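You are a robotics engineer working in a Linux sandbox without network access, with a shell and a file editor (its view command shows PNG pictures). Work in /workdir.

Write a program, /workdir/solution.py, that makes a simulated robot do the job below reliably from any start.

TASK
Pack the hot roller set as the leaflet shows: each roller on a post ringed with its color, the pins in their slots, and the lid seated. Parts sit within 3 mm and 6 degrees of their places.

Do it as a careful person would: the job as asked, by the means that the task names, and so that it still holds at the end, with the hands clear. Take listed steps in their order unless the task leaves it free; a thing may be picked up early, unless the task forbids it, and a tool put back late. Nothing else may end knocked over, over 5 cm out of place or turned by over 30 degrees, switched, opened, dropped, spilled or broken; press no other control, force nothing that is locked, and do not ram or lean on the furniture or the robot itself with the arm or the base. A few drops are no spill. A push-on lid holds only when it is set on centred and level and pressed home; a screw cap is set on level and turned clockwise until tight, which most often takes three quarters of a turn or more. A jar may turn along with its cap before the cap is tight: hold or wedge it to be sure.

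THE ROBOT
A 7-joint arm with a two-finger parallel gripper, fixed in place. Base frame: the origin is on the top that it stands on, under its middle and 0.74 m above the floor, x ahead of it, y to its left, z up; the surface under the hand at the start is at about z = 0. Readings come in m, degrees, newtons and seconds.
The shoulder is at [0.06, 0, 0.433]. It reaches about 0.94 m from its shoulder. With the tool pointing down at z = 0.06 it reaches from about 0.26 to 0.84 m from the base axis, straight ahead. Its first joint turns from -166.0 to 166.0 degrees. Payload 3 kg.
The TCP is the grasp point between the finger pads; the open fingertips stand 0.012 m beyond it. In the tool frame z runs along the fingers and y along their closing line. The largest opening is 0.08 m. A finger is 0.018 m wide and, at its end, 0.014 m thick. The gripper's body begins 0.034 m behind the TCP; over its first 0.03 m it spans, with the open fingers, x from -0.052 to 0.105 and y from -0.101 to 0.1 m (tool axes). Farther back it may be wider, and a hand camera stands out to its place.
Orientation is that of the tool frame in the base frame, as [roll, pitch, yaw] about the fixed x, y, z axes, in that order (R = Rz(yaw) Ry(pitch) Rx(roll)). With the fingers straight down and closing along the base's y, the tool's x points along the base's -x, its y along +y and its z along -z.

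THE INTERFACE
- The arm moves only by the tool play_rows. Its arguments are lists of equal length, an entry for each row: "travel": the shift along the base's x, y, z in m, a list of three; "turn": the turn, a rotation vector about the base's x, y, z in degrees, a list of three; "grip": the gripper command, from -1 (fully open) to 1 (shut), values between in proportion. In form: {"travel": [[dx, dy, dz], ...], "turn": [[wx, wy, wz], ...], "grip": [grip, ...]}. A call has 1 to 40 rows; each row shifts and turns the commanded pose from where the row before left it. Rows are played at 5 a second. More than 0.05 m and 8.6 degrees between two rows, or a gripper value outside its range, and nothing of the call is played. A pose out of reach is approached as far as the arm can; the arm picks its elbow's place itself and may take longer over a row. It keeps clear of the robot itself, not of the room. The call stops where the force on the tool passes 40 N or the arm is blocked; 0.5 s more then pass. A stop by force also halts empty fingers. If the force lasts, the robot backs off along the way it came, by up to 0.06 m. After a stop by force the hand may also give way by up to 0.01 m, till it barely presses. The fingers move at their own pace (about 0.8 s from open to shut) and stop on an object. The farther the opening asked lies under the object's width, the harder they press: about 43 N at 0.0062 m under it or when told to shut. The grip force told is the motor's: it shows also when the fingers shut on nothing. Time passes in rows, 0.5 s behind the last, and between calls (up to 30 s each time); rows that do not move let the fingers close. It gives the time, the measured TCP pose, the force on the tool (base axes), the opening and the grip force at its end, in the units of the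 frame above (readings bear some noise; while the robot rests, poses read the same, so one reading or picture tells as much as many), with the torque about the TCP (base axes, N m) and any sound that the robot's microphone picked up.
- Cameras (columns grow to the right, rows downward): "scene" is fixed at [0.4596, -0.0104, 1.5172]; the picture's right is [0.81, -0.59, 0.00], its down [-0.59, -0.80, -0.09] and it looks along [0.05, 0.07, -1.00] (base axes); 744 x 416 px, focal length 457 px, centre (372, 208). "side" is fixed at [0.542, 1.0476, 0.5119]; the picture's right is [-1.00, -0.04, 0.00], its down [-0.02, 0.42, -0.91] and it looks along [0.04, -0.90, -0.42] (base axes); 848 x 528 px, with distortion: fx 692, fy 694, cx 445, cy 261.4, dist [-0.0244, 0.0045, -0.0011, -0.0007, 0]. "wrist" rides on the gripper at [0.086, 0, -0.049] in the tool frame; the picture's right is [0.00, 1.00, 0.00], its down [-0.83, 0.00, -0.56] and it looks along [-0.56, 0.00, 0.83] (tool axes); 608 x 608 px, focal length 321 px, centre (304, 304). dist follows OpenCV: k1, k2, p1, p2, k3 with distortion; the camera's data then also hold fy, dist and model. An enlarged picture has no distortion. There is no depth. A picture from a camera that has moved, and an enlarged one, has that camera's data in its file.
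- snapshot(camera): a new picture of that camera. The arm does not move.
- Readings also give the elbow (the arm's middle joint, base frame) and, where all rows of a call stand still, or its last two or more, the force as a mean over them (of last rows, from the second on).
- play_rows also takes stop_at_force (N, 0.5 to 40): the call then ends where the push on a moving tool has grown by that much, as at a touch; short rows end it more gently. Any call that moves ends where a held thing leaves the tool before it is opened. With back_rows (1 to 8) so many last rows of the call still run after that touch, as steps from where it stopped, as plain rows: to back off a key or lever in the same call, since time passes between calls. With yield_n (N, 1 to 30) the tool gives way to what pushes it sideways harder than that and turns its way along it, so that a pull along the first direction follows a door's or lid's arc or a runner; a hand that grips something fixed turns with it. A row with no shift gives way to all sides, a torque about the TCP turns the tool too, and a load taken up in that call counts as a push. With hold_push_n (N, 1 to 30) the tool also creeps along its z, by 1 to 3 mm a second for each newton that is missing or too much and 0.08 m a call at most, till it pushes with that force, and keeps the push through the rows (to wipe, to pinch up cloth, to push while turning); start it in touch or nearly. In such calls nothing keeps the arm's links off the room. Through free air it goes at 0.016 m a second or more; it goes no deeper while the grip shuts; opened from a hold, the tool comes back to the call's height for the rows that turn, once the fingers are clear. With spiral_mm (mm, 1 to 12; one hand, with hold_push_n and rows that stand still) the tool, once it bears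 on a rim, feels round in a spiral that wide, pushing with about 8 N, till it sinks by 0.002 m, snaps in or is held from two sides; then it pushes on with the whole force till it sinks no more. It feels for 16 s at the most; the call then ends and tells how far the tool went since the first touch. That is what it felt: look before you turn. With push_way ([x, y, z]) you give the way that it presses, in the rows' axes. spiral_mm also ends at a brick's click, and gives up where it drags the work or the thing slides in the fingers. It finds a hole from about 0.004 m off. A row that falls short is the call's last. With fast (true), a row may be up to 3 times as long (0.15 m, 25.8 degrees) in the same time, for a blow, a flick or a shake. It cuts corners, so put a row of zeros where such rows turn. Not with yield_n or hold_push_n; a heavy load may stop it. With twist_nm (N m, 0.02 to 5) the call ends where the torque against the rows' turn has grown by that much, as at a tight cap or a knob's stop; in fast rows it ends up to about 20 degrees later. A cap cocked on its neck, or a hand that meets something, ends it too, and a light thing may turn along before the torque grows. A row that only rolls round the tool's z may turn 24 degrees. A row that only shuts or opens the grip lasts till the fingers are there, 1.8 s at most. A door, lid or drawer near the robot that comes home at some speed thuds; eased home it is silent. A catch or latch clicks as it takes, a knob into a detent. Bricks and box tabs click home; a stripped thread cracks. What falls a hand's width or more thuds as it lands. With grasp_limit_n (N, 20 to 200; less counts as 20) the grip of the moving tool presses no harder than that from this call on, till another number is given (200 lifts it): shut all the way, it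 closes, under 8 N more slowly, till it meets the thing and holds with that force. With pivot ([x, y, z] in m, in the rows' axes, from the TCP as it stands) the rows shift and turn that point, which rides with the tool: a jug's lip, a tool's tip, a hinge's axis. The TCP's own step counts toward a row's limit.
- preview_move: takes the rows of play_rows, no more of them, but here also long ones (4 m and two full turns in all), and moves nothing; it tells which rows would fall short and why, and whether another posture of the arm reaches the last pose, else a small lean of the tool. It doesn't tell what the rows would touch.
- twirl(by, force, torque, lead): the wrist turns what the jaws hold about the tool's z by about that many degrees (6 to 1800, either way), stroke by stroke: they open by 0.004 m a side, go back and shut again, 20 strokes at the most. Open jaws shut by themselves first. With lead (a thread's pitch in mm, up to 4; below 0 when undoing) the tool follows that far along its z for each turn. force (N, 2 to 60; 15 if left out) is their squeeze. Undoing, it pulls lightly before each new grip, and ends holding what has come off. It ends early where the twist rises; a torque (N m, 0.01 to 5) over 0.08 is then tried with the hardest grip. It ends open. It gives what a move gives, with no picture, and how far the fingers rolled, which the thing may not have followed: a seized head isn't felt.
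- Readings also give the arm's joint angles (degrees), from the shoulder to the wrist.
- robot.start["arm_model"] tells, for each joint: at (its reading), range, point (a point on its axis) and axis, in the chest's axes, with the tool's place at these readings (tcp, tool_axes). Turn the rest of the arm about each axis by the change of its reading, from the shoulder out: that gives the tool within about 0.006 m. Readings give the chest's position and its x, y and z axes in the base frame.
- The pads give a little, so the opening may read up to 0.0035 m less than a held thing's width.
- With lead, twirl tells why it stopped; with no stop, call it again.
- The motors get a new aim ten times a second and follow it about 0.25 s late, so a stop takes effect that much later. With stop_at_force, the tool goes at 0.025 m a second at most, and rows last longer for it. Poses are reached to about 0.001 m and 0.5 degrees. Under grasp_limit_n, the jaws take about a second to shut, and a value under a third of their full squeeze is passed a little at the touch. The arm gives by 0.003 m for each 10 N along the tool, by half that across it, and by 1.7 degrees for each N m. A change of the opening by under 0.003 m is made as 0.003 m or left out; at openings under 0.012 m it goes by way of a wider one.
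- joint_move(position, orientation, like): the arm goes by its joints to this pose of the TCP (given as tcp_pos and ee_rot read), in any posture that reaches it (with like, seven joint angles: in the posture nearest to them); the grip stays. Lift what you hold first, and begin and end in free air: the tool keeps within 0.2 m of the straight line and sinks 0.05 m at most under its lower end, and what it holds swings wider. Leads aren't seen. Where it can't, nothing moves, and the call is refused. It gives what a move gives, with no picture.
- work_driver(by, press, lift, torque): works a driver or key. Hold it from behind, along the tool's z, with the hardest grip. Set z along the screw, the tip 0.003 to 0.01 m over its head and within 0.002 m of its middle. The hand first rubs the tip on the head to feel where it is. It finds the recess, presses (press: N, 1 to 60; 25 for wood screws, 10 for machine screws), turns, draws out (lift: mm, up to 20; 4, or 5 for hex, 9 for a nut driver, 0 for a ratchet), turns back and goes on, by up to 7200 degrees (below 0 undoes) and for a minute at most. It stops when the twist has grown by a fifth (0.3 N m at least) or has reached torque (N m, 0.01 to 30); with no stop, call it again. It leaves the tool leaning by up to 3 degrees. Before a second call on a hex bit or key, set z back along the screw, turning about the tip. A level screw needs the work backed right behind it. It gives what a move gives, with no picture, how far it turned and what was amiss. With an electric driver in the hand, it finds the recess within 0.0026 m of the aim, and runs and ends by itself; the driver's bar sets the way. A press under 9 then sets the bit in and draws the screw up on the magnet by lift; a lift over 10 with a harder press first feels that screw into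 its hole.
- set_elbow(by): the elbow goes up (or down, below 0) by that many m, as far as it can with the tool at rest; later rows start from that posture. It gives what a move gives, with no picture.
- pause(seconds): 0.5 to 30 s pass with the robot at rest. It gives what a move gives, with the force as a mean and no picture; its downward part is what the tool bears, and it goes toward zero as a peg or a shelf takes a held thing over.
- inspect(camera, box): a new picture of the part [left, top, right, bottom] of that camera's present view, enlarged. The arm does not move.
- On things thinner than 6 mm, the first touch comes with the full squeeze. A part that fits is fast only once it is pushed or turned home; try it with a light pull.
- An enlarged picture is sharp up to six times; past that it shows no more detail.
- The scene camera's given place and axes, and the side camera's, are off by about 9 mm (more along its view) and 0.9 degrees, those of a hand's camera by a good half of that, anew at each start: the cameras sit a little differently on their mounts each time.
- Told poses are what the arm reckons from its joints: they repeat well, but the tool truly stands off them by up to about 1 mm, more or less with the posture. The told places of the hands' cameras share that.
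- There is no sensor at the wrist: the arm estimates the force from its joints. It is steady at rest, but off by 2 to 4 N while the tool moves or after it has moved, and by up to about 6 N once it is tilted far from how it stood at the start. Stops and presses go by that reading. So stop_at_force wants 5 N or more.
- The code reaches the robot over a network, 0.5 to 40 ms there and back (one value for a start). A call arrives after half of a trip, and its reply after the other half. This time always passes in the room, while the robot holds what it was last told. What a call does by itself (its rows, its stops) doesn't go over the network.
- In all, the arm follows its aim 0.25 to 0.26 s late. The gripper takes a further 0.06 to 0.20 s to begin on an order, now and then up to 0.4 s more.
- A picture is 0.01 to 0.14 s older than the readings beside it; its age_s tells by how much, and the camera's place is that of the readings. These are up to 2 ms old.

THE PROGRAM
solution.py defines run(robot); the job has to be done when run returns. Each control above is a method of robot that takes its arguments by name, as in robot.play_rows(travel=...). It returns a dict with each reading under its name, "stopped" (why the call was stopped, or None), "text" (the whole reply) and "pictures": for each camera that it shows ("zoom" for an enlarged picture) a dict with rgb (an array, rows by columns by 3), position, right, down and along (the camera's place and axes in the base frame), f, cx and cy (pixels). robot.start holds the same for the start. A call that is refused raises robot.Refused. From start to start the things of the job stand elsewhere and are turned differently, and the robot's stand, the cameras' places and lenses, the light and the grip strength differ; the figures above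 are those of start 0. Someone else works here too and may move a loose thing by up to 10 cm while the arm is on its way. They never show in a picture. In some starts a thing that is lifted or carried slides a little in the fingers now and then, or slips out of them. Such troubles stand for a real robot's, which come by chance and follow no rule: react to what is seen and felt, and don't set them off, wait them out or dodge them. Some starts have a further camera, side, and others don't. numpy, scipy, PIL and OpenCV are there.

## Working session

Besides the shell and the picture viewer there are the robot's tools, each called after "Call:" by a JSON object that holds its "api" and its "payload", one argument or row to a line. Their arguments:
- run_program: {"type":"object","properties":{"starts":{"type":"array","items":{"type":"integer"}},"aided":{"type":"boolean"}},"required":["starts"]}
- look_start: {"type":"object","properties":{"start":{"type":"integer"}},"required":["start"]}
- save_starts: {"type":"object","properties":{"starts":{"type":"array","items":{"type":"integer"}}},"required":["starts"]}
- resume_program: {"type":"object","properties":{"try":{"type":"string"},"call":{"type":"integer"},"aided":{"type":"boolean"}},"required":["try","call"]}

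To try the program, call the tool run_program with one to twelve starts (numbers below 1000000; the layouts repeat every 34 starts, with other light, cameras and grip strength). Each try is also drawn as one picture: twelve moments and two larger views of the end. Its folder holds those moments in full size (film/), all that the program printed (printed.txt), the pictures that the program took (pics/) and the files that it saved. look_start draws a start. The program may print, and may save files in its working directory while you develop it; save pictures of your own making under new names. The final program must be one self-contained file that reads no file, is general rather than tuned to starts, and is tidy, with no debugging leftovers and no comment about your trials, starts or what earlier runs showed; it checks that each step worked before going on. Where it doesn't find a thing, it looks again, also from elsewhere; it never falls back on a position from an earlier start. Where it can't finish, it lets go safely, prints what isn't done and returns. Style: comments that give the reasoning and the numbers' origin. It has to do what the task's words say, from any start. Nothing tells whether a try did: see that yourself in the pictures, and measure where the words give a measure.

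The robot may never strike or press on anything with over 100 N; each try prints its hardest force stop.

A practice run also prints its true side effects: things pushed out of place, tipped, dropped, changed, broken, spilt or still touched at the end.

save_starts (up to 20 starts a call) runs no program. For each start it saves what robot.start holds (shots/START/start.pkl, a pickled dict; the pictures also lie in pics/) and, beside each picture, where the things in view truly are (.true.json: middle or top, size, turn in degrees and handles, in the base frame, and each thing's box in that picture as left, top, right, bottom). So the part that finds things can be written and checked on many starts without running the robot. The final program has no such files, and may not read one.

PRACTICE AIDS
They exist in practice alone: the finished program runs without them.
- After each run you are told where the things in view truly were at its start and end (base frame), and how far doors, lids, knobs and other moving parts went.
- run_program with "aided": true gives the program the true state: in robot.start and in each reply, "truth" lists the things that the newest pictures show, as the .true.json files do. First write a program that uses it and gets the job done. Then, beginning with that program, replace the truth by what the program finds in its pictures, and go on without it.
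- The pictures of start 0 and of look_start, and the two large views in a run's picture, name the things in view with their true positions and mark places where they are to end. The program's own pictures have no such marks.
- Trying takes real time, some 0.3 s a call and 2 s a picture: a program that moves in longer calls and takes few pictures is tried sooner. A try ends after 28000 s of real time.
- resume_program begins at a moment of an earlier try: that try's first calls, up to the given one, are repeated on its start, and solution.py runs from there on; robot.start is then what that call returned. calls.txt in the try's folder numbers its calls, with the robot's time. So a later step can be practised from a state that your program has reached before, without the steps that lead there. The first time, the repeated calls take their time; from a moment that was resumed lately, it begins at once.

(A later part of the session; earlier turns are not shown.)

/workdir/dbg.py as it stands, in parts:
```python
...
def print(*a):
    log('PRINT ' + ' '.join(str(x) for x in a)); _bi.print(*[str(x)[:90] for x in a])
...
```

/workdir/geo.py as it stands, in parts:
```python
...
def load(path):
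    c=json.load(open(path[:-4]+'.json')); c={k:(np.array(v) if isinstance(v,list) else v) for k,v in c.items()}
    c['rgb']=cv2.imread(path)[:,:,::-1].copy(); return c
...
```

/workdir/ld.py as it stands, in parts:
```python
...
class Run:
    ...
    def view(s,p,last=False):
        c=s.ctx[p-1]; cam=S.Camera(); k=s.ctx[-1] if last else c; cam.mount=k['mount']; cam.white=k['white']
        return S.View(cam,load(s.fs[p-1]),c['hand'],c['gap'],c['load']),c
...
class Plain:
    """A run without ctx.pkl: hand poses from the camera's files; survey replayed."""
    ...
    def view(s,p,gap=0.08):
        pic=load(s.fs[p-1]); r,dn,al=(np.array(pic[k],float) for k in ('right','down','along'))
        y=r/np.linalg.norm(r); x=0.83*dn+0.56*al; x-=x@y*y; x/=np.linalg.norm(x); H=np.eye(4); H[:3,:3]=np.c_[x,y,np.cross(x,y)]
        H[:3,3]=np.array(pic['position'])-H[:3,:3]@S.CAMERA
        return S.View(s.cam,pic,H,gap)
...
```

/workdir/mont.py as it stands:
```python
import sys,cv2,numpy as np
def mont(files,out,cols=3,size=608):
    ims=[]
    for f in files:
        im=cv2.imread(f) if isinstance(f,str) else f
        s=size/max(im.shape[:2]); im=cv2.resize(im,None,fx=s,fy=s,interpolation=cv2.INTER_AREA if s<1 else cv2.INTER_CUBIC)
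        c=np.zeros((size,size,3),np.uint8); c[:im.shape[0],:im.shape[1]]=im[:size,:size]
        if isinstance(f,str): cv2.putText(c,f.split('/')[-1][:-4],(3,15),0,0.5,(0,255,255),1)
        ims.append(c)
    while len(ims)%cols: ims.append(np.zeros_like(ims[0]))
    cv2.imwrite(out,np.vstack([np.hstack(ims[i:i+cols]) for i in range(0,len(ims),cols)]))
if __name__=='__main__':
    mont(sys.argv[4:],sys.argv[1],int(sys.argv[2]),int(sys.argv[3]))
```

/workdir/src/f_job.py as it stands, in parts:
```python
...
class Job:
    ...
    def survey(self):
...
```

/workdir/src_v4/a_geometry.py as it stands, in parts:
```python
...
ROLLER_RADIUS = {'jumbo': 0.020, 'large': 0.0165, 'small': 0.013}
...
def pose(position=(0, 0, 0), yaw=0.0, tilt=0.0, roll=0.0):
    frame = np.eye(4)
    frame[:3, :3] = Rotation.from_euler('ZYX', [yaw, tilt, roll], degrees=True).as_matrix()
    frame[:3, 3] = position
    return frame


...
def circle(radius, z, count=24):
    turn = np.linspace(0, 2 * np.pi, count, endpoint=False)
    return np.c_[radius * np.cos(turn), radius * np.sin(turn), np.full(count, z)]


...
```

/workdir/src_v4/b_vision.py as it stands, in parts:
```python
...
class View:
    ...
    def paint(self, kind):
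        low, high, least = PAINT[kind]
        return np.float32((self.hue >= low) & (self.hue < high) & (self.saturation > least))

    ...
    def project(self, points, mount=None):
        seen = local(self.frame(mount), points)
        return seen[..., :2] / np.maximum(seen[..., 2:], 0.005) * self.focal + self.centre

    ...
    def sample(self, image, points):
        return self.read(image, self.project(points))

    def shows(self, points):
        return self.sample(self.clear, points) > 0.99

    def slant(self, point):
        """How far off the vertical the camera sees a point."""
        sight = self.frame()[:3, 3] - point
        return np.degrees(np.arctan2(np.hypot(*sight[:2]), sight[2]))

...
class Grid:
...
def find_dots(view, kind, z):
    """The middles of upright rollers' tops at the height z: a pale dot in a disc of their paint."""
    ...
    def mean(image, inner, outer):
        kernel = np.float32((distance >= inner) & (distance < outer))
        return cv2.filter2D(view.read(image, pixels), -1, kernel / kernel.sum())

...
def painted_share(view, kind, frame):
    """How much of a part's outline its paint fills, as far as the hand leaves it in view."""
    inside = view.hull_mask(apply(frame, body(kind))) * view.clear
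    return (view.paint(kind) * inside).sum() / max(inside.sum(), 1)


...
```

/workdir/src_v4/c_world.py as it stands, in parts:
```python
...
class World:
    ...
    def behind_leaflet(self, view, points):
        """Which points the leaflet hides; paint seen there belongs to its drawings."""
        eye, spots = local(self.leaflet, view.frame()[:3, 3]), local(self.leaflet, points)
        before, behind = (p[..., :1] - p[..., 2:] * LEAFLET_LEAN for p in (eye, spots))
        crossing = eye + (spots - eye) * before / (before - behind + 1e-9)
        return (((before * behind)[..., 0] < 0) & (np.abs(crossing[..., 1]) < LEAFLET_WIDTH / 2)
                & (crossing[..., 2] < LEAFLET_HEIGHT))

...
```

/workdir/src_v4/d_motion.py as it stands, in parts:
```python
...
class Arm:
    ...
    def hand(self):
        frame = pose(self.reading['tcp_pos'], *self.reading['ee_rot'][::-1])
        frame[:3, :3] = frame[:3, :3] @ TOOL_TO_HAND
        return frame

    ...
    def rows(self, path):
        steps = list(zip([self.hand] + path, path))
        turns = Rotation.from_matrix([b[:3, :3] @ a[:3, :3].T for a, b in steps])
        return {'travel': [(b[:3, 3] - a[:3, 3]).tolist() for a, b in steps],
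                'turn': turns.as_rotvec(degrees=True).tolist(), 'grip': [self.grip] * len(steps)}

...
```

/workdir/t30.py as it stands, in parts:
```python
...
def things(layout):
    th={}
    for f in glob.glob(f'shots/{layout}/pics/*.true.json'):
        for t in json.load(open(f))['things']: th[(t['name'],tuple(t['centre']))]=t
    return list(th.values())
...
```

View /workdir/runs/077_start244/film.png

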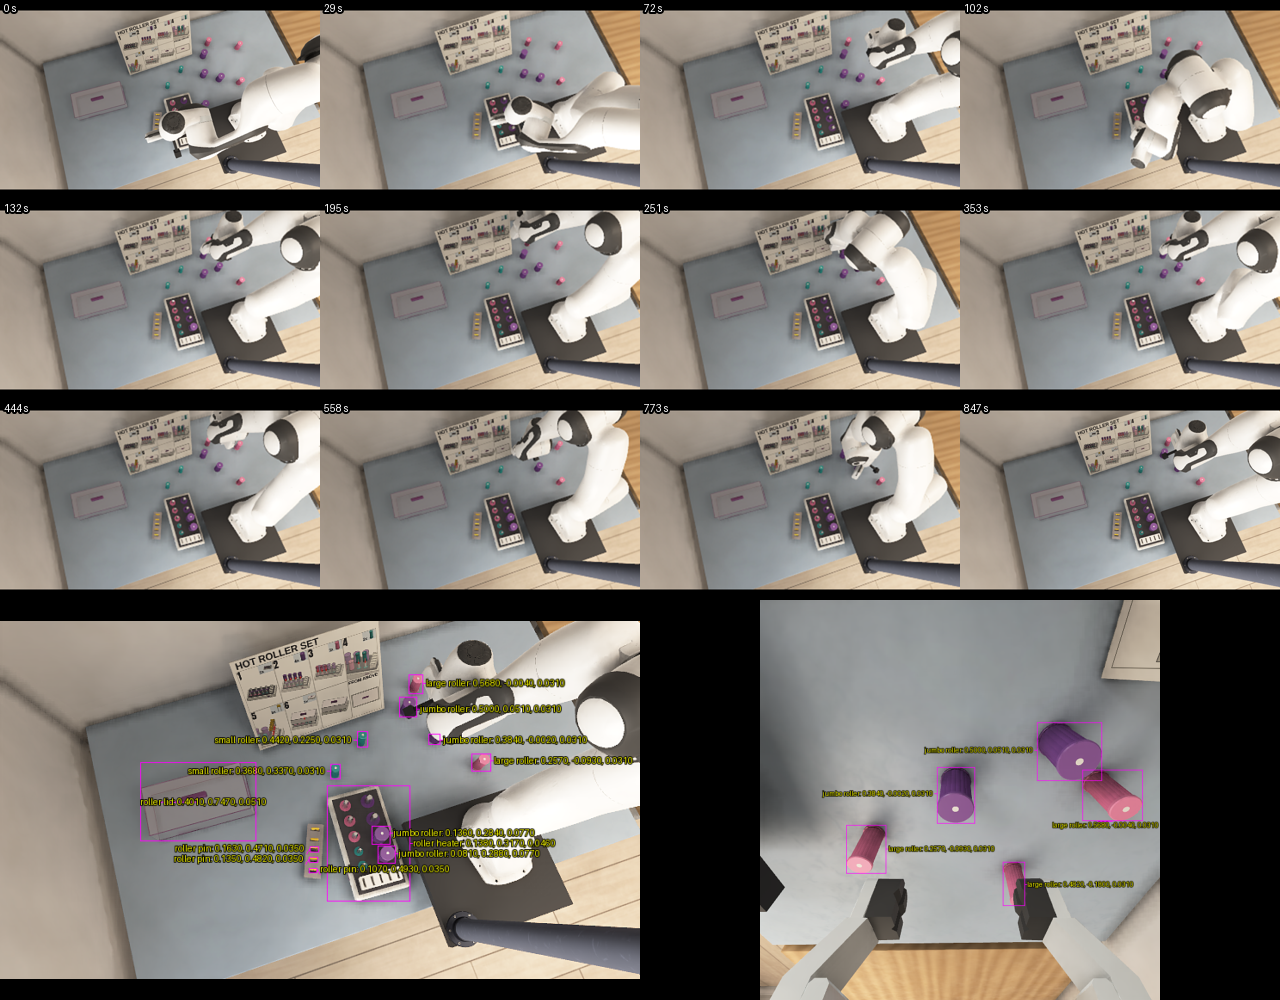

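```bash
cd /workdir && cat src/b_vision.py
```

```text
# ---------------------------------------------------------------------------------------------
# Pictures

class Camera:
    """What is learnt about the wrist camera during the run."""

    def __init__(self):
        self.white = np.ones(3, np.float32)
        self.mount = np.zeros(6)             # how it sits off its told pose, as nudge() takes it

    def balance(self, views, spots):
        """Takes some points in each view as white; burnt-out pixels don't count."""
        samples = np.vstack([view.sample(view.raw, points) for view, points in zip(views, spots)
                             if len(points)])
        white = np.median(samples[samples.max(1) <= max(250, samples.max(1).min())], axis=0)
        self.white = (white / white.mean()).astype(np.float32)


class View:
    """One wrist picture, with the poses of the camera and of the hand."""

    def __init__(self, camera, picture, hand, gap, load=None):
        self.camera, self.hand, self.gap, self.load = camera, hand, gap, load
        self.raw = np.ascontiguousarray(np.asarray(picture['rgb'])[..., :3])
        self.focal = picture['f']
        self.centre = np.array([picture['cx'], picture['cy']]) - 0.5   # counted from pixel middles
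        left, _, right = np.linalg.svd(np.array([picture[k] for k in ('right', 'down', 'along')]).T)
        self.told = pose(picture['position'])
        self.told[:3, :3] = left @ right
        self.develop()

    def develop(self):
        """Works out all that depends on the camera's calibration."""
        # The hand, and what it holds (load: points in the hand's frame), hide part of the picture.
        solids = [corners(box) for box in finger_boxes(self.gap) + [HAND_BODY[0]]]
        solids += [] if self.load is None else [self.load]
        hidden = sum(self.hull_mask(apply(self.hand, solid)) for solid in solids)
        self.clear = np.float32(cv2.dilate(hidden, np.ones((13, 13), np.uint8)) == 0)
        self.rgb = self.raw.astype(np.float32) / self.camera.white
        # Ratios of the channels don't change with the light's strength; the 4 calms dark pixels.
        red, green, blue = np.log(cv2.GaussianBlur(self.rgb, (0, 0), 0.8) + 4).transpose(2, 0, 1)
        self.chroma = np.dstack([red - (green + blue) / 2, (green - blue) * 0.866])
        self.hue = np.degrees(np.arctan2(self.chroma[..., 1], self.chroma[..., 0])) % 360
        self.saturation = np.linalg.norm(self.chroma, axis=2)
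        self.grey = self.rgb.mean(2)

    def paint(self, kind):
        low, high, least = PAINT[kind]
        return np.float32((self.hue >= low) & (self.hue < high) & (self.saturation > least))

    def frame(self, mount=None):
        return self.told @ nudge(self.camera.mount if mount is None else mount)

    def project(self, points, mount=None):
        seen = local(self.frame(mount), points)
        return seen[..., :2] / np.maximum(seen[..., 2:], 0.005) * self.focal + self.centre

    def on_plane(self, pixels, z):
        """Where the rays of these pixels meet the height z (far off if they don't)."""
        frame = self.frame()
        flat = (np.asarray(pixels, float) - self.centre) / self.focal
        rays = flat @ frame[:3, :2].T + frame[:3, 2]
        return frame[:3, 3] + rays * (z - frame[2, 3]) / np.minimum(rays[..., 2:], -0.01)

    @staticmethod
    def read(image, pixels):
        """The image between its pixels; zero outside it."""
        pixels = np.clip(pixels, -9, 9999).astype(np.float32)
        if pixels.ndim == 2:
            return cv2.remap(image, pixels[None], None, cv2.INTER_LINEAR)[0]
        return cv2.remap(image, pixels, None, cv2.INTER_LINEAR)

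    def sample(self, image, points):
        return self.read(image, self.project(points))

    def shows(self, points):
        return self.sample(self.clear, points) > 0.99

    def slant(self, point):
        """How far off the vertical the camera sees a point."""
        sight = self.frame()[:3, 3] - point
        return np.degrees(np.arctan2(np.hypot(*sight[:2]), sight[2]))

    def hull_mask(self, points):
        mask = np.zeros(self.raw.shape[:2], np.uint8)
        pixels = np.clip(self.project(points), -9999, 9999).round().astype(np.int32)
        return cv2.fillConvexPoly(mask, cv2.convexHull(pixels), 1)


class Grid:
    """A raster on a horizontal rectangle, to lay pictures flat at a chosen height."""

    def __init__(self, low, high, step):
        self.low, self.step = np.array(low[:2], float), step
        self.x, self.y = np.meshgrid(np.arange(low[0], high[0], step),
                                     np.arange(low[1], high[1], step), indexing='ij')

    def points(self, z):
        return np.dstack([self.x, self.y, np.full_like(self.x, z)])

    def mosaic(self, views, images, z):
        """The mean of the images over the views that show each cell; zero where none does."""
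        total = weight = 0
        for view, image in zip(views, images):
            pixels = view.project(self.points(z))
            total = total + view.read(image * view.clear, pixels)
            weight = weight + view.read(view.clear, pixels)
        return total / np.maximum(weight, 0.5)


TABLE_AREA = ((-0.35, -1.0), (1.05, 1.0))    # all that the arm can reach, and a little more


def best_match(views, grid, template, allowed=lambda yaw: True):
    """Tries a template at every cell and yaw; gives the best pose and its score.

    The template is a list of (images, points, weight): the images, one for each view, should be
    high at the points, which share one height.
    """
    margin = int(max(np.hypot(p[:, 0], p[:, 1]).max() for _, p, _ in template) / grid.step) + 2
    layers = [np.pad(grid.mosaic(views, images, points[0, 2]) * weight / len(points), margin)
              for images, points, weight in template]
    rows, columns = grid.x.shape
    best = (None, -np.inf)
    for yaw in range(0, 360, 3):
        score = np.zeros((rows, columns), np.float32)
        for layer, (_, points, _) in zip(layers, template):
            offsets = np.round(apply(pose(yaw=yaw), points)[:, :2] / grid.step).astype(int)
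            for i, j in offsets + margin:
                score += layer[i:i + rows, j:j + columns]
        score = np.where(allowed(yaw), score, -np.inf)
        cell = np.unravel_index(score.argmax(), score.shape)
        if score[cell] > best[1]:
            best = (pose((grid.x[cell], grid.y[cell], 0), yaw), score[cell])
    return best


# ---------------------------------------------------------------------------------------------
# Fitting a shape to its edges. An edge is (points, outward directions, directions along it, name
# in CONTRAST), in the thing's own frame.

def rectangle_edges(centre, half, contrast, step):
    edges = []
    for axis, side in itertools.product((0, 1), (-1, 1)):
        count = int(2 * half[1 - axis] / step) + 1
        outward, along = side * np.eye(3)[axis], np.eye(3)[1 - axis]
        shares = (np.arange(count) + 0.5) / count * 1.7 - 0.85        # corners are rounded
        points = centre + outward * half[axis] + np.outer(shares * half[1 - axis], along)
        edges.append((points, np.tile(outward, (count, 1)), along, contrast))
    return edges


def circle_edge(centre, radius, contrast, count):
    outward = circle(1, 0, count)
    return centre + radius * outward, outward, np.cross((0, 0, 1), outward), contrast


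def outline_edge(view, frame, kind):
    """The outline of a part's painted body, as this view has it."""
    points = body(kind)
    pixels = view.project(apply(frame, points))
    order = cv2.convexHull(pixels.astype(np.float32), returnPoints=False)[:, 0]
    order = np.append(order, order[0])
    run = np.append(0, np.cumsum(np.linalg.norm(np.diff(pixels[order], axis=0), axis=1) + 1e-9))
    stations = np.linspace(0, run[-1], 48, endpoint=False)
    outline = np.stack([np.interp(stations, run, points[order, k]) for k in range(3)], 1)
    along = np.diff(points[order], axis=0)[np.searchsorted(run, stations, 'right') - 1]
    return outline, outline - points.mean(0), along, kind


def part_shape(kind):
    def shape(view, frame):
        edges = [outline_edge(view, frame, kind)]
        if kind == 'lid':                    # the clear lid shows a tinted line round its top
            edges += rectangle_edges((0, 0, LID[2][1]), (LID[0][1], LID[1][1]), 'lid', 0.008)
        return edges
    return shape


def heater_shape(filled):
    """The heater's edges, without those that posts or packed parts cover."""
    def shape(view, frame):
        eye = local(frame, view.frame()[:3, 3])
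        block = np.array(PIN_BLOCK)
        edges = rectangle_edges(np.append(block[:2].mean(1), block[2, 1]),
                                np.ptp(block[:2], axis=1) / 2, 'bright', 0.008)
        for points, outward, along, contrast in rectangle_edges(
                (0, 0, DECK[2][1]), (DECK[0][1], DECK[1][1]), 'dark', 0.006):
            # A side that faces us is dark down to its foot; the top is rounded by 2 mm.
            facing = (eye - points[0]) @ outward[0] > 0
            points[:, 2] = (DECK[2][0] if facing else DECK[2][1]) - 0.002
            edges.append((points, outward, along, contrast))
        columns = [(0.1135, y, 0.024, PIN_BLOCK[2][1]) for y in np.linspace(-0.045, 0.045, 5)]
        for seat, (kind, (x, y, z)) in enumerate(SEATS[:-1]):
            if seat in filled:
                columns.append((x, y, ROLLER_RADIUS.get(kind, 0.012) + 0.002, z + ROLLER_HEIGHT))
                if kind in ROLLER_RADIUS:
                    edges.append(circle_edge((x, y, z + ROLLER_HEIGHT), DOT_RADIUS, 'bright', 10))
            elif kind in ROLLER_RADIUS:
                columns.append((x, y, POST_TIP_RADIUS[kind] + 0.005, POST_TOP))
                edges.append(circle_edge((x, y, z), ROLLER_RADIUS[kind], kind, 24))
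                edges.append(circle_edge((x, y, POST_TOP), POST_TIP_RADIUS[kind], 'bright', 8))
        shown = []
        for points, outward, along, contrast in edges:
            keep = ~behind_columns(points, eye, np.array(columns))
            along = np.broadcast_to(along, points.shape)
            shown.append((points[keep], outward[keep], along[keep], contrast))
        return shown
    return shape


def behind_columns(points, eye, columns):
    """Which points an upright cylinder (x, y, radius, top) hides from the eye."""
    sight = (eye - points)[:, None]
    offset = columns[:, :2] - points[:, None, :2]
    rise = columns[:, 3] - points[:, 2:]
    share = (sight[..., :2] * offset).sum(2) / ((sight[..., :2] ** 2).sum(2) + 1e-9)
    share = np.clip(share, 0, np.maximum(rise / sight[..., 2], 0))
    miss = np.linalg.norm(sight[..., :2] * share[..., None] - offset, axis=2)
    return ((miss < columns[:, 2]) & (rise > 0.002)).any(1)


def find_edges(view, frame, edges, reach):
    """Looks across each edge point, up to reach pixels, for the steepest fall of its contrast.

    Gives the points that were found, their pixels and normals, and how many were in view.
    """
    points, outward, along = (np.vstack([np.broadcast_to(e[k], e[0].shape) for e in edges])
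                              for k in range(3))
    weights = np.vstack([np.tile(CONTRAST[e[3]], (len(e[0]), 1)) for e in edges])
    pixels = view.project(apply(frame, points))
    tangent = view.project(apply(frame, points + 1e-3 * along)) - pixels
    tangent /= np.linalg.norm(tangent, axis=1, keepdims=True) + 1e-12
    normal = tangent[:, ::-1] * (1, -1)
    away = view.project(apply(frame, points + 1e-3 * outward)) - pixels
    normal *= np.sign((away * normal).sum(1, keepdims=True))
    steps = np.arange(-reach - 1, reach + 1.1, 0.5)
    lines = pixels[:, None] + steps[:, None] * normal[:, None]
    colours = sum(view.read(view.rgb, lines + k * tangent[:, None]) for k in (-1, 0, 1)) / 3
    fall = -2 * gaussian_filter1d((colours * weights[:, None]).sum(2), 1.6, order=1, mode='nearest')
    peak = np.clip(fall.argmax(1), 1, len(steps) - 2)
    before, at, after = (fall[np.arange(len(peak)), peak + k] for k in (-1, 0, 1))
    offset = steps[peak] + 0.25 * (after - before) / np.maximum(2 * at - before - after, 1e-6)
    in_view = view.read(view.clear, lines).min(1) > 0.99
    # Grain makes slopes of up to about one grey level a pixel.
    found = in_view & (at > 1.2) & (fall.argmax(1) == peak)
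    return points[found], (pixels + offset[:, None] * normal)[found], normal[found], in_view.sum()


def fit(views, shape, frame, freedom, reaches=(10, 6, 3, 2), calibrate=False):
    """Moves a shape from a first guess onto its edges; gives its pose and the share that agrees.

    freedom holds how far off the guess may be (m, degrees) along and about the base's axes. With
    calibrate, the camera's mount is fitted too; the data sheet has it off by 5 mm and 0.5 degrees.
    """
    camera = views[0].camera
    spread = np.array(list(freedom) + [0.005 * calibrate] * 3 + [0.5 * calibrate] * 3, float)
    spread[[3, 4, 5, 9, 10, 11]] *= np.pi / 180
    free = np.flatnonzero(spread)
    first_mount = camera.mount
    pivot = pose(frame[:3, 3])
    carried = np.linalg.inv(pivot) @ frame

    def unpack(values):
        change = np.zeros(12)
        change[free] = values * spread[free]
        return pivot @ nudge(change[:6]) @ carried, first_mount + change[6:]

    def misses(values):
        moved, mount = unpack(values)
        return np.hstack([((view.project(apply(moved, points), mount) - pixels) * normal).sum(1)
                          for view, (points, pixels, normal, _) in zip(views, found)])

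    values = np.zeros(len(free))
    for reach in reaches:
        moved, camera.mount = unpack(values)
        found = [find_edges(view, moved, shape(view, moved), reach) for view in views]
        # Cauchy's loss lets go of points that caught some other edge.
        values = least_squares(lambda v: np.append(misses(v), 0.3 * v), values, loss='cauchy',
                               f_scale=max(0.4, reach / 5), max_nfev=15).x
    moved, camera.mount = unpack(values)
    return moved, (np.abs(misses(values)) < 1.2).sum() / max(sum(f[3] for f in found), 20)


ON_TABLE = (0.01, 0.01, 0, 0, 0, 5)          # freedom of a thing that stands on the table
NEAR_TABLE = (0.01, 0.01, 0.003, 0, 0, 5)
ANYHOW = (0.005, 0.005, 0.005, 5, 5, 5)


# ---------------------------------------------------------------------------------------------
# Finding the things

def table_likeness(views, heater):
    """For each view, 1 where a pixel has the table's colour, which prevails round the heater."""
    round_about = apply(heater, np.vstack([circle(radius, 0, 60) for radius in (0.19, 0.22)]))
    round_about = np.vstack([round_about, apply(heater, lattice(np.linspace(-0.15, 0.15, 30),
                                                                [-0.11, 0.11], [0]))])
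    colour = np.median(np.vstack([view.sample(view.chroma, round_about[view.shows(round_about)])
                                  for view in views if view.shows(round_about).any()]), axis=0)
    return [np.float32(np.linalg.norm(view.chroma - colour, axis=2) < 0.07) for view in views]


def find_heater(views, filled):
    """A dark deck in a white rim, with the right paint at each post; None if nothing is like it."""
    def paler(view):
        return np.clip(np.log((view.grey + 4) / (cv2.blur(view.grey, (61, 61)) + 4)), -0.5, 0.5)

    pale = [paler(view) for view in views]
    template = [(pale, lattice(np.linspace(-0.13, 0.08, 8), [-0.06, 0, 0.06], [DECK[2][1]]), -1),
                (pale, lattice(np.linspace(-0.14, 0.14, 8), [-0.076, 0.076], [DECK[2][0]]), 1),
                (pale, lattice([0.1135], np.linspace(-0.036, 0.036, 4), [PIN_BLOCK[2][1]]), 0.5)]
    for kind, radius in ROLLER_RADIUS.items():
        paint = [view.paint(kind) for view in views]
        seats = [(index, at) for index, (k, at) in enumerate(SEATS) if k == kind]
        template += [(paint, circle(0.75 * radius, ROLLER_HEIGHT * (index in filled), 4) + at,
                      0.6 / len(seats)) for index, at in seats]
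    guess, score = best_match(views, Grid(*TABLE_AREA, 0.006), template)
    if score < 1.0:                          # a full match scores about 2
        return None
    return fit(views, heater_shape(filled), guess, ON_TABLE)[0]


def find_leaflet(views, heater):
    """A sheet full of print that rises from the table and faces the robot."""
    table = table_likeness(views, heater)
    paper, ink = [], []
    for view, is_table in zip(views, table):
        paper.append((1 - is_table) * np.float32(view.saturation < 0.3))
        dent = np.log((cv2.medianBlur(view.grey.astype(np.uint8), 9) + 4.0)
                      / (cv2.GaussianBlur(view.grey, (0, 0), 0.7) + 4))
        ink.append(np.minimum(4 * cv2.blur(np.float32(dent > 0.1), (15, 15)), 1) * paper[-1])
    half = LEAFLET_WIDTH / 2
    across = np.linspace(-half + 0.012, half - 0.012, 12)
    template = [(paper, leaflet_points(across, [0.01]), 1),
                (table, lattice([-0.012], across, [0]), 1)]
    for z in (0.02, 0.05):
        template += [(paper, leaflet_points(across[[0, -1]], [z]), 0.25),
                     (table, leaflet_points([-half - 0.012, half + 0.012], [z]), 0.25)]
    for z in (0.05, 0.12, 0.19):
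        template.append((ink, leaflet_points(across, [z]), 0.7))
    grid = Grid(*TABLE_AREA, 0.008)
    radius, bearing = polar((grid.x, grid.y))
    in_range = (radius > INNER) & (radius < 1.0)
    guess, score = best_match(views, grid, template,
                              lambda yaw: in_range & (np.cos(np.radians(yaw - bearing)) > 0.3))
    edges = [(lattice([0], np.linspace(-0.2, 0.2, 30), [0]), (-1, 0, 0), (0, 1, 0), 'paper')]
    edges += [(leaflet_points([side * half], np.linspace(0.01, 0.12, 10)), (0, side, 0),
               (LEAFLET_LEAN, 0, 1), 'paper') for side in (-1, 1)]
    frame, _ = fit(views, lambda view, frame: edges, guess, ON_TABLE)
    return frame if score > 2.8 else None    # a full match scores about 4


def find_dots(view, kind, z):
    """The middles of upright rollers' tops at the height z: a pale dot in a disc of their paint."""
    paint = view.paint(kind)
    spots = view.on_plane(np.argwhere(paint[::3, ::3])[:, ::-1] * 3, z)
    spots = spots[polar(spots.T)[0] < 1.0]
    if not len(spots):
        return []
    grid = Grid(spots.min(0) - 0.02, spots.max(0) + 0.02, 0.0012)
    pixels = view.project(grid.points(z))
    distance = np.hypot(*np.mgrid[-15:16, -15:16]) * grid.step

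    def mean(image, inner, outer):
        kernel = np.float32((distance >= inner) & (distance < outer))
        return cv2.filter2D(view.read(image, pixels), -1, kernel / kernel.sum())

    rim = (DOT_RADIUS + 0.003, ROLLER_RADIUS[kind] - 0.003)
    # Light and shade leave the saturation alone; the dot takes it down, even when it is blurred.
    fade = 1 - mean(view.saturation, 0, DOT_RADIUS) / np.maximum(mean(view.saturation, *rim), 0.1)
    fade[(mean(paint, *rim) < 0.85) | (mean(view.grey, 0, DOT_RADIUS) < mean(view.grey, *rim))] = 0
    dots = []
    while fade.max() > 0.35:                 # a dot fades it by half or more, a rim by a seventh
        peak = np.unravel_index(fade.argmax(), fade.shape)
        away = np.hypot(grid.x - grid.x[peak], grid.y - grid.y[peak])
        weight = np.maximum(fade - 0.5 * fade[peak], 0)[away < 0.007]
        dots.append(np.average(grid.points(z)[away < 0.007], axis=0, weights=weight))
        fade[away < 2 * ROLLER_RADIUS[kind] - 0.004] = 0
    return dots


def blobs(paint):
    """Patches of a paint, each as (mask, middle pixel); a glint doesn't break a patch."""
    paint = cv2.morphologyEx(np.uint8(paint), cv2.MORPH_CLOSE, np.ones((5, 5), np.uint8))
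    patches = []
    for contour in cv2.findContours(paint, cv2.RETR_EXTERNAL, cv2.CHAIN_APPROX_SIMPLE)[0]:
        if cv2.contourArea(contour) >= 12:
            mask = cv2.fillConvexPoly(np.zeros_like(paint), cv2.convexHull(contour), 1) > 0
            patches.append((mask, np.argwhere(mask).mean(0)[::-1]))
    return patches


def match_blob(view, mask, point, kind):
    """The pose of a standing pin or lid whose painted body, round point, makes this patch."""
    def overlap(frame):
        hull = view.hull_mask(apply(frame, body(kind))) > 0
        return np.count_nonzero(hull & mask) / max(np.count_nonzero(hull | mask), 1)

    guess = max((pose((point[0], point[1], 0), yaw) @ standing(kind) for yaw in range(0, 180, 12)),
                key=overlap)
    if overlap(guess) < 0.5:
        return None
    # A pin may lean, and a glint may take the colour out of one of its faces.
    least_overlap, least_share = (0.55, 0.35) if kind == 'pin' else (0.6, 0.5)
    # The lid is so wide that its rim misses the model if the camera's height is off by 3 mm.
    for freedom in (ON_TABLE, NEAR_TABLE) if kind == 'lid' else (ON_TABLE,):
        frame, share = fit([view], part_shape(kind), guess, freedom,
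                           reaches=(12, 8, 5, 3, 2) if kind == 'lid' else (5, 3, 2))
        rise = frame[2, 3] - guess[2, 3]
        if overlap(frame) > least_overlap and share > least_share and abs(rise) < 0.007:
            return raised(frame, -rise)
    return None


def painted_share(view, kind, frame):
    """How much of a part's outline its paint fills, as far as the hand leaves it in view."""
    inside = view.hull_mask(apply(frame, body(kind))) * view.clear
    return (view.paint(kind) * inside).sum() / max(inside.sum(), 1)


def swarm(score, place, scatter, seed):
    """The best pose that a swarm of poses round a place closes in on, and its score.

    score takes the places and rotation matrices of all; scatter is how far they turn, in radians.
    """
    chance, count = np.random.default_rng(seed), 600
    places = np.tile(place, (count, 1))
    turns = Rotation.from_rotvec(chance.normal(0, scatter, (count, 3)))
    stride = np.maximum(np.divide(scatter, 8), 0.05)
    for spread in np.geomspace(1, 0.05, 16):
        scores = score(places, turns.as_matrix())
        best = np.tile(np.argsort(-scores)[:count // 15], 15)
        step = chance.normal(0, spread, (count, 6)) * (np.arange(count) >= count // 15)[:, None]
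        turns = turns[best] * Rotation.from_rotvec(stride * step[:, 3:])
        places = places[best] + 0.006 * step[:, :3]
    return nudge(np.append(places[0], turns[0].as_rotvec())), scores.max()


def locate(views, evidence, kind, near, heater):
    """The pose, in any attitude, at which a part fills its paint in all views; or None.

    evidence holds an image for each view: 1 on the paint, -1 off it, 0 where it may be hidden.
    """
    evidence = [cv2.GaussianBlur(image, (0, 0), 1.5) for image in evidence]
    centre = body(kind).mean(0)
    inside = np.vstack([(body(kind) - centre) * share for share in (0.9, 0.5)])

    def support(points):                     # whatever the paint says, nothing is inside the heater
        seen = sum(view.sample(image, points) for view, image in zip(views, evidence)) / len(views)
        depth = -box_distance(HEATER_BODY, local(heater, points).reshape(-1, 3))
        return np.where(depth.reshape(seen.shape) > 0.002, -1, seen)

    def score(places, turns):                # nor is a part's foot under the table
        sunk = np.maximum(turns[:, 2] @ centre - places[:, 2] - 0.005, 0)
        return support(inside @ turns.transpose(0, 2, 1) + places[:, None]).mean(1) - 20 * sunk

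    # The rays of the paint meet at the part's middle, which may lie on top of the packed rollers.
    around = np.arange(-0.08, 0.08, 0.004)
    cells = lattice(near[0] + around, near[1] + around, around + 0.082).reshape(-1, len(around), 3)
    solidity = gaussian_filter(support(cells).reshape([len(around)] * 3), 1 if kind == 'pin' else 2)
    place = cells.reshape(-1, 3)[solidity.argmax()]
    # A lid can only be tipped a little. The paint alone doesn't tell the other parts' ends apart,
    # and hardly the sides of a pin's head, so the edges have to decide.
    scatter, step = ((0.1, 0.2, 2), 360) if kind == 'lid' else (2, 90 if kind == 'pin' else 180)
    guesses = [swarm(score, place, scatter, seed) for seed in range(3)]
    fits = [fit(views, part_shape(kind), guess @ pose(tilt=tilt) @ pose(-centre), ANYHOW,
                reaches=(8, 5, 3, 2))
            for guess, worth in guesses if worth > 0.3 for tilt in range(0, 360, step)]
    least = max([0.35] + [share - 0.1 for _, share in fits])
    frames = [frame for frame, share in fits if share > least]
    if kind == 'pin':                        # its long legs tell its attitude better than its head
        heads = [apply(frame, centre) for frame in frames]
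        frames = [frame @ pose(centre, 0, tilt, roll) @ pose(-centre) for frame in frames
                  for tilt in range(-6, 7, 2) for roll in range(-24, 25, 3)]
        # With its head so low, it most likely lies flat on the table.
        frames += [pose((x, y, PIN_HEAD[1][1]), yaw, 90) @ pose(yaw=90) @ pose(-centre)
                   for x, y, z in heads if z < 0.012 for yaw in range(0, 360, 2)]
        frames = [frame for frame in frames if frame[2, 3] > -0.005]
    return max(frames, key=lambda frame: sum(right_way_up(view, kind, frame) for view in views),
               default=None)


def right_way_up(view, kind, frame):
    """Tells a part's ends apart: high if a roller's dot or a pin's legs show where they should."""
    if kind == 'pin':
        legs = lattice(PIN_LEGS, [0], np.linspace(0.012, 0.04, 8))
        on, left, right = (view.sample(view.grey, apply(frame, legs + (x, 0, 0)))
                           for x in (0, -0.004, 0.004))
        stripe = np.maximum(np.minimum(on - left, on - right), np.minimum(left - on, right - on))
        return (np.maximum(stripe, 0) * view.shows(apply(frame, legs))).mean()
    if kind == 'lid':
        return 0
    dot, rim = (apply(frame, circle(radius, ROLLER_HEIGHT, 12))
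                for radius in (DOT_RADIUS / 2, ROLLER_RADIUS[kind] - 0.003))
    sight = view.frame()[:3, 3] - dot[0]
    facing = max(sight @ frame[:3, 2] / np.linalg.norm(sight) - 0.2, 0) * view.shows(dot).all()
    pale, paint = (view.sample(view.grey, points).mean() + 4 for points in (dot, rim))
    return facing * np.log(pale / paint)     # the open end's bore is darker than the paint
```

```bash
cd /workdir && cat > t70.py <<'E'
import numpy as np, ld, solution as S, cv2
r = ld.Plain('077_start244'); w = r.survey()
print('white', r.w0, r.cam.white, 'mount', r.cam.mount.round(4), r.share, len(r.fs))
for p in range(1, 34):
    v = r.view(p)
    out = []
    for d in S.find_dots(v, 'jumbo', S.ROLLER_HEIGHT):
        out.append((d[:2].round(3).tolist(), round(float(S.painted_share(v, 'jumbo', S.pose((d[0], d[1], 0)))), 2)))
    print(p, r.fs[p-1].split('/')[-1][:3], v.hand[:3, 3].round(3), out)
E
python3 t70.py
```

```text
white [1.0488431 1.0051414 0.9460154] [1.0466166  1.0060151  0.94736844] mount [-0.0001 -0.0016  0.0057 -0.0005 -0.0002 -0.0004] 0.961038961038961 126
1 004 [0.059 0.31  0.381] [([0.188, 0.164], 0.8)]
2 008 [0.215 0.268 0.38 ] [([0.187, 0.164], 0.85)]
3 011 [0.328 0.155 0.381] [([0.187, 0.165], 0.82)]
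4 016 [0.37  0.001 0.381] [([0.189, 0.166], 0.85)]
5 020 [ 0.328 -0.155  0.381] [([0.371, 0.103], 0.77)]
6 025 [ 0.215 -0.269  0.381] []
7 029 [ 0.059 -0.31   0.38 ] []
8 034 [0.111 0.317 0.241] []
9 037 [0.195 0.338 0.2  ] []
10 041 [0.06  0.321 0.201] []
11 044 [0.175 0.292 0.241] []
12 049 [-0.034  0.348  0.379] []
13 052 [0.153 0.347 0.381] [([0.187, 0.165], 0.85)]
14 055 [0.313 0.255 0.381] [([0.188, 0.165], 0.89)]
15 059 [0.361 0.068 0.2  ] []
16 063 [0.365 0.018 0.201] [([0.371, 0.1], 0.85)]
17 066 [ 0.367 -0.03   0.2  ] [([0.315, 0.016], 0.79)]
18 074 [0.187 0.164 0.11 ] [([0.188, 0.165], 0.83)]
19 085 [0.08  0.287 0.17 ] []
20 093 [0.081 0.288 0.167] []
21 097 [0.085 0.337 0.221] [([0.081, 0.298], 0.94)]
22 104 [0.314 0.016 0.111] [([0.372, 0.1], 0.79)]
23 108 [0.386 0.033 0.201] [([0.371, 0.101], 0.85)]
24 111 [0.478 0.101 0.201] []
25 115 [0.434 0.044 0.201] []
26 118 [0.49  0.001 0.2  ] [([0.37, 0.101], 0.82)]
27 122 [0.533 0.058 0.201] []
28 128 [0.494 0.052 0.082] []
29 144 [0.519 0.057 0.201] []
30 147 [0.478 0.105 0.201] []
31 151 [0.434 0.05  0.201] [([0.371, 0.101], 0.83)]
32 154 [0.49  0.007 0.201] [([0.37, 0.101], 0.83)]
33 157 [0.534 0.064 0.201] []
```

```bash
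cd /workdir && cat > t71.py <<'E'
import numpy as np, ld, solution as S, cv2
r = ld.Plain('077_start244'); w = r.survey()
tiles = []
for p, xy in ((4, (.495, .054)), (16, (.495, .054)), (22, (.317, .015)), (25, (.495, .054)), (26, (.495, .054)), (27, (.495, .054))):
    v = r.view(p); top = np.array([*xy, .062]); c = v.project(top[None])[0].astype(int)
    ring = S.circle(.012, 0) + top
    dot = S.circle(.001, 0, 4) + top
    print(p, c, 'rim hue', np.percentile(v.sample(v.hue, ring), (5, 50, 95)).round(0), 'sat', np.percentile(v.sample(v.saturation, ring), (5, 50, 95)).round(2), 'grey', v.sample(v.grey, ring).mean().round(0),
          'dot sat', v.sample(v.saturation, dot).mean().round(2), 'grey', v.sample(v.grey, dot).mean().round(0), 'paint', v.sample(v.paint('jumbo'), ring).mean().round(2))
    x0, y0 = np.clip(c - 90, 0, 428)
    a = v.raw[y0:y0+180, x0:x0+180, ::-1]; b = np.uint8(255 * v.paint('jumbo')[y0:y0+180, x0:x0+180])
    tiles.append(np.vstack([a, cv2.cvtColor(b, cv2.COLOR_GRAY2BGR)]))
cv2.imwrite('pics/j244.png', cv2.resize(np.hstack(tiles), None, fx=1.3, fy=1.3))
E
python3 t71.py
```

```text
4 [342 315] rim hue [289. 290. 291.] sat [0.5  0.51 0.51] grey 108.0 dot sat 0.05 grey 207.0 paint 0.34
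16 [338 393] rim hue [290. 290. 291.] sat [0.47 0.48 0.49] grey 103.0 dot sat 0.05 grey 191.0 paint 0.37
22 [297 370] rim hue [216. 219. 223.] sat [0.1  0.11 0.11] grey 149.0 dot sat 0.11 grey 150.0 paint 0.0
25 [306 328] rim hue [290. 290. 291.] sat [0.49 0.49 0.5 ] grey 111.0 dot sat 0.04 grey 201.0 paint 0.3
26 [287 317] rim hue [289. 290. 291.] sat [0.5  0.51 0.52] grey 109.0 dot sat 0.04 grey 202.0 paint 0.38
27 [302 300] rim hue [290. 290. 291.] sat [0.38 0.41 0.43] grey 119.0 dot sat 0.04 grey 199.0 paint 0.08
```

View /workdir/pics/j244.png

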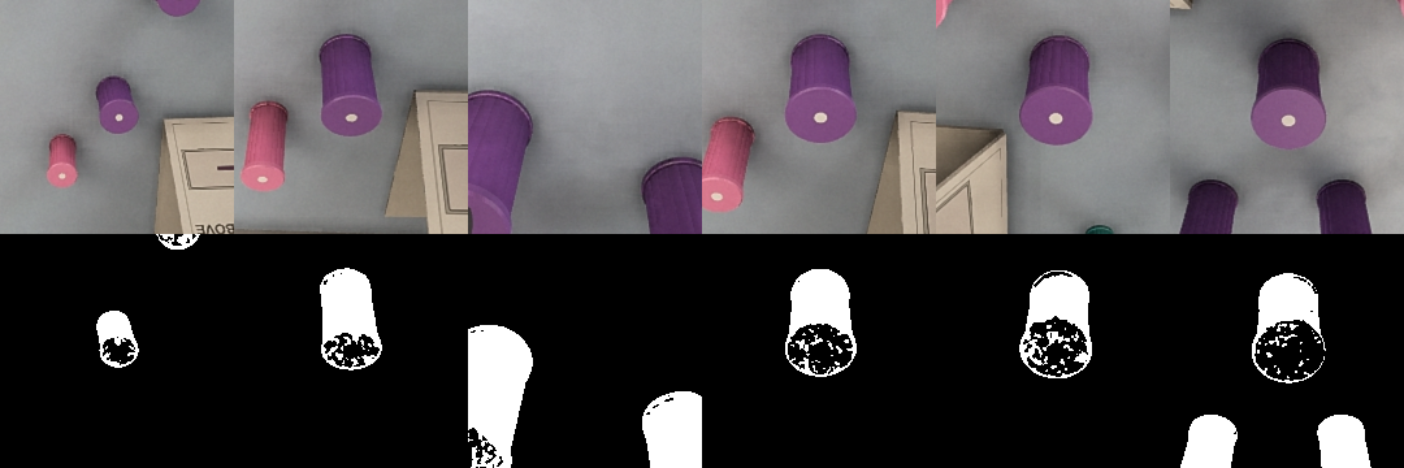

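```bash
cd /workdir
cat geo.py | head -40; nproc; ls runs | awk -F_ '{print $1}' | uniq -c | tr '\n' ';'; cat t34.py
```

```text
import numpy as np, cv2, json, pickle, glob
def load(path):
    c=json.load(open(path[:-4]+'.json')); c={k:(np.array(v) if isinstance(v,list) else v) for k,v in c.items()}
    c['rgb']=cv2.imread(path)[:,:,::-1].copy(); return c
def axes(c):
    M=np.array([c['right'],c['down'],c['along']]); u,_,vt=np.linalg.svd(M); return u@vt
def proj(c,P):
    q=(np.asarray(P,float)-c['position'])@axes(c).T
    x=q[...,0]/q[...,2]; y=q[...,1]/q[...,2]
    if 'dist' in c:
        k1,k2,p1,p2,k3=c['dist']; r=x*x+y*y; s=1+k1*r+k2*r*r+k3*r**3
        x,y=x*s+2*p1*x*y+p2*(r+2*x*x), y*s+p1*(r+2*y*y)+2*p2*x*y
    return np.stack([c['f']*x+c['cx'],c.get('fy',c['f'])*y+c['cy']],-1)
def ray(c,uv):
    uv=np.asarray(uv,float)
    d=np.stack([(uv[...,0]-c['cx'])/c['f'],(uv[...,1]-c['cy'])/c.get('fy',c['f']),np.ones(uv.shape[:-1])],-1)@axes(c)
    return d/np.linalg.norm(d,axis=-1,keepdims=True)
def hit(c,uv,z):
    d=ray(c,uv); return c['position']+d*((z-c['position'][2])/d[...,2])[...,None]
def tri(obs):
    A=np.zeros((3,3));b=np.zeros(3)
    for c,uv in obs:
        d=ray(c,uv); M=np.eye(3)-np.outer(d,d); A+=M; b+=M@c['position']
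    return np.linalg.solve(A,b)
def ortho(c,z,x0,x1,y0,y1,res,T=None):
    X,Y=np.meshgrid(np.arange(x0,x1,res),np.arange(y1,y0,-res))
    P=np.stack([X,Y,np.full_like(X,z)],-1)
    if T is not None:
        a=np.radians(T[2]); P=P@np.array([[np.cos(a),np.sin(a),0],[-np.sin(a),np.cos(a),0],[0,0,1]])+[T[0],T[1],0]
    uv=(proj(c,P)-0.5).astype(np.float32)
    return cv2.remap(c['rgb'],uv[...,0],uv[...,1],cv2.INTER_LINEAR)
def truth(s):
    th={}
    for f in glob.glob(f'shots/{s}/pics/*.true.json'):
        for t in json.load(open(f))['things']: th[(t['name'],tuple(t['centre']))]=t
    return list(th.values())
2
      1 003;      1 004;      1 005;     12 006;      1 007;      6 008;      2 009;     10 010;      6 011;      8 012;      6 013;      1 014;      1 015;      1 016;      1 017;      1 018;      1 019;      1 020;      1 021;     12 022;     12 023;      1 024;      1 025;      8 026;      6 027;      1 028;     12 029;      2 030;      1 031;      1 032;      1 033;      1 034;      1 035;      1 036;     12 037;      2 038;     12 039;      1 040;      1 041;      1 042;      1 043;      1 044;      1 045;      1 046;      1 047;      1 048;     12 049;      1 050;      1 051;      1 052;      1 053;      1 054;      1 055;      1 056;      1 057;      1 058;      6 059;      6 060;      1 061;      6 062;      4 063;     12 064;     12 065;      1 066;      1 067;      1 068;      1 069;      1 070;      1 071;      1 072;      1 073;      1 074;      1 075;      1 076;     12 077;from ld import *
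import os,json,sys
from t30 import things
from multiprocessing import Pool
cv2.setNumThreads(1)
NEW=dict(S.PAINT); OLD=dict(NEW,jumbo=(262,295,.25),lid=(295,322,.25),large=(322,360,.25),pin=(42,62,.65))
def one(d):
    S.PAINT.update(NEW)
    try: P=Plain(d); w=P.survey()
    except Exception as e: return d,repr(e)
    n=int(d.split('start')[1]); T=things(n%34); res=[]; new=P.cam.white
    for paint,white in((OLD,P.w0),(NEW,new)):
        S.PAINT.update(paint); P.cam.white=white; [v.develop() for v in P.vs]
        W=S.World(); W.heater=w.heater; W.leaflet=S.find_leaflet(P.vs,w.heater)
        if W.leaflet is None: res.append('noleaf'); continue
        for v in P.vs: W.update(v)
        false=[p.kind for p in W.loose if min([np.linalg.norm(p.frame[:2,3]-t['centre'][:2]) for t in T if p.kind in t['name']],default=9)>.015]
        res.append(({k:W.missing(k) for k in S.KINDS if W.missing(k)},false,W.leaflet))
    return d,P.share,res
if __name__=='__main__':
    seen={}
    for d in sorted(glob.glob('runs/0[1-3]*_start*')):
        if len(glob.glob(d+'/pics/*_wrist.png'))>20 and d[5:8] not in('024','025','028'): seen[d.split('start')[1]]=d
    with Pool(2) as P: R=P.map(one,list(seen.values()))
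    print(len(R),'share min',min(r[1] for r in R if len(r)>2)); tot=np.zeros(2)
    for r in R:
        if len(r)==2 or 'noleaf' in [x for x in r[2] if isinstance(x,str)]: print(r[:2]); continue
        o,n=r[2]; tot+=[sum(o[0].values()),sum(n[0].values())]
        if o[:2]!=n[:2] or n[1] or S.apart(o[2],n[2])>.004 or r[1]<.9: print(r[0][5:],o[:2],n[:2],'leaf %.0f'%(1000*S.apart(o[2],n[2])))
    print('missing old/new',tot)
```

```bash
cd /workdir && cat > t72.py <<'E'
from ld import *
import os
from t30 import things
from multiprocessing import Pool
cv2.setNumThreads(1)
def one(d):
    try: P=Plain(d); w=P.survey()
    except Exception as e: return d,None
    if w.leaflet is None or P.share<.7: return d,None
    n=int(d.split('start')[1]); rows=[]
    for t in things(n%34):
        kind=next((k for k in S.KINDS if k in t['name']),None)
        if kind is None or 'holder' in t['name']: continue
        c=np.array(t['centre'])*(1,1,0)
        pts=c+(S.circle(.65*S.ROLLER_RADIUS[kind],.062) if kind in S.ROLLER_RADIUS else S.circle(.003,.1) if kind=='lid' else S.circle(.001,.058))
        for v in P.vs:
            if v.shows(pts).all() and not w.behind_leaflet(v,pts).any() and v.slant(pts[0])<55:
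                h=v.sample(v.chroma,pts); hue=np.degrees(np.arctan2(h[:,1],h[:,0]))%360; sat=np.linalg.norm(h,axis=1)
                if np.percentile(sat,20)>.17 and np.ptp(np.percentile(hue,(10,90)))<8: rows.append((kind,np.median(hue),np.median(sat),*c[:2]))
    return d,dict(mount=P.cam.mount,white=P.cam.white,heater=w.heater,leaflet=w.leaflet,rows=rows)
if __name__=='__main__':
    seen={}
    for d in sorted(glob.glob('runs/0*_start*')):
        if len(glob.glob(d+'/pics/*_wrist.png'))>20 and d[5:8] in('022','023','026','027','029','037','039','049','064','065','077'): seen[d.split('start')[1]]=d
    with Pool(2) as P: R=dict(P.map(one,list(seen.values()),1))
    pickle.dump(R,open('hues.pkl','wb')); print(len(R),sum(r is None for r in R.values()))
E
time timeout 570 python3 t72.py
```

```text
121 0
real	2m37.445s
user	5m6.312s
sys	0m4.028s
```

```bash
cd /workdir && cat > t73.py <<'E'
import pickle, numpy as np
R=pickle.load(open('hues.pkl','rb'))
nom={'jumbo':280,'lid':300,'large':328,'small':180,'pin':53}
for k,c in nom.items():
    rows=[(h,s,d[5:]) for d,r in R.items() for kind,h,s,*_ in r['rows'] if kind==k and abs((h-c+180)%360-180)<24]
    h=np.array([x[0] for x in rows]); s=np.array([x[1] for x in rows])
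    print(k,len(h),'hue',np.percentile(h,(0,.5,2,50,98,99.5,100)).round(1),'sat',np.percentile(s,(0,1,5,50,100)).round(2))
    lo={};hi={}
    for hh,_,d in rows: lo[d]=min(lo.get(d,999),hh); hi[d]=max(hi.get(d,0),hh)
    print('   low',[(d,round(float(lo[d]))) for d in sorted(lo,key=lo.get)[:5]]); print('   high',[(d,round(float(hi[d]))) for d in sorted(hi,key=hi.get)[::-1][:6]])
E
python3 t73.py
```

```text
jumbo 1398 hue [275.8 277.9 279.1 282.4 287.  289.8 290.4] sat [0.32 0.38 0.45 0.51 0.56]
   low [('022_start121', 276), ('022_start125', 276), ('049_start207', 277), ('037_start189', 278), ('065_start237', 278)]
   high [('077_start244', 290), ('022_start133', 288), ('064_start222', 287), ('049_start210', 286), ('029_start176', 286), ('039_start200', 286)]
lid 109 hue [297.9 297.9 298.2 301.1 306.8 307.6 307.9] sat [0.35 0.42 0.43 0.46 0.52]
   low [('049_start215', 298), ('022_start125', 298), ('064_start227', 299), ('037_start190', 299), ('023_start122', 299)]
   high [('022_start133', 308), ('064_start220', 305), ('029_start181', 304), ('023_start113', 304), ('039_start194', 303), ('029_start172', 303)]
large 1177 hue [320.1 322.9 325.5 330.3 334.6 335.3 337. ] sat [0.24 0.33 0.4  0.45 0.49]
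   low [('026_start145', 320), ('049_start213', 320), ('022_start125', 323), ('029_start179', 323), ('077_start247', 323)]
   high [('077_start244', 337), ('064_start222', 335), ('039_start199', 335), ('022_start133', 335), ('027_start165', 335), ('029_start176', 335)]
small 752 hue [178.2 178.5 179.  180.5 181.9 182.3 182.4] sat [0.52 0.66 0.73 0.86 0.99]
   low [('077_start244', 178), ('022_start133', 179), ('029_start176', 179), ('023_start119', 179), ('029_start181', 179)]
   high [('049_start215', 182), ('022_start125', 182), ('049_start216', 182), ('039_start204', 182), ('065_start230', 182), ('023_start114', 182)]
pin 1732 hue [45.7 47.6 48.6 51.6 54.1 55.4 57.2] sat [0.3  0.42 0.58 0.98 1.42]
   low [('065_start230', 46), ('029_start170', 46), ('077_start244', 47), ('064_start218', 47), ('022_start118', 47)]
   high [('064_start223', 57), ('065_start236', 57), ('049_start212', 56), ('023_start123', 56), ('065_start241', 56), ('029_start174', 55)]
```

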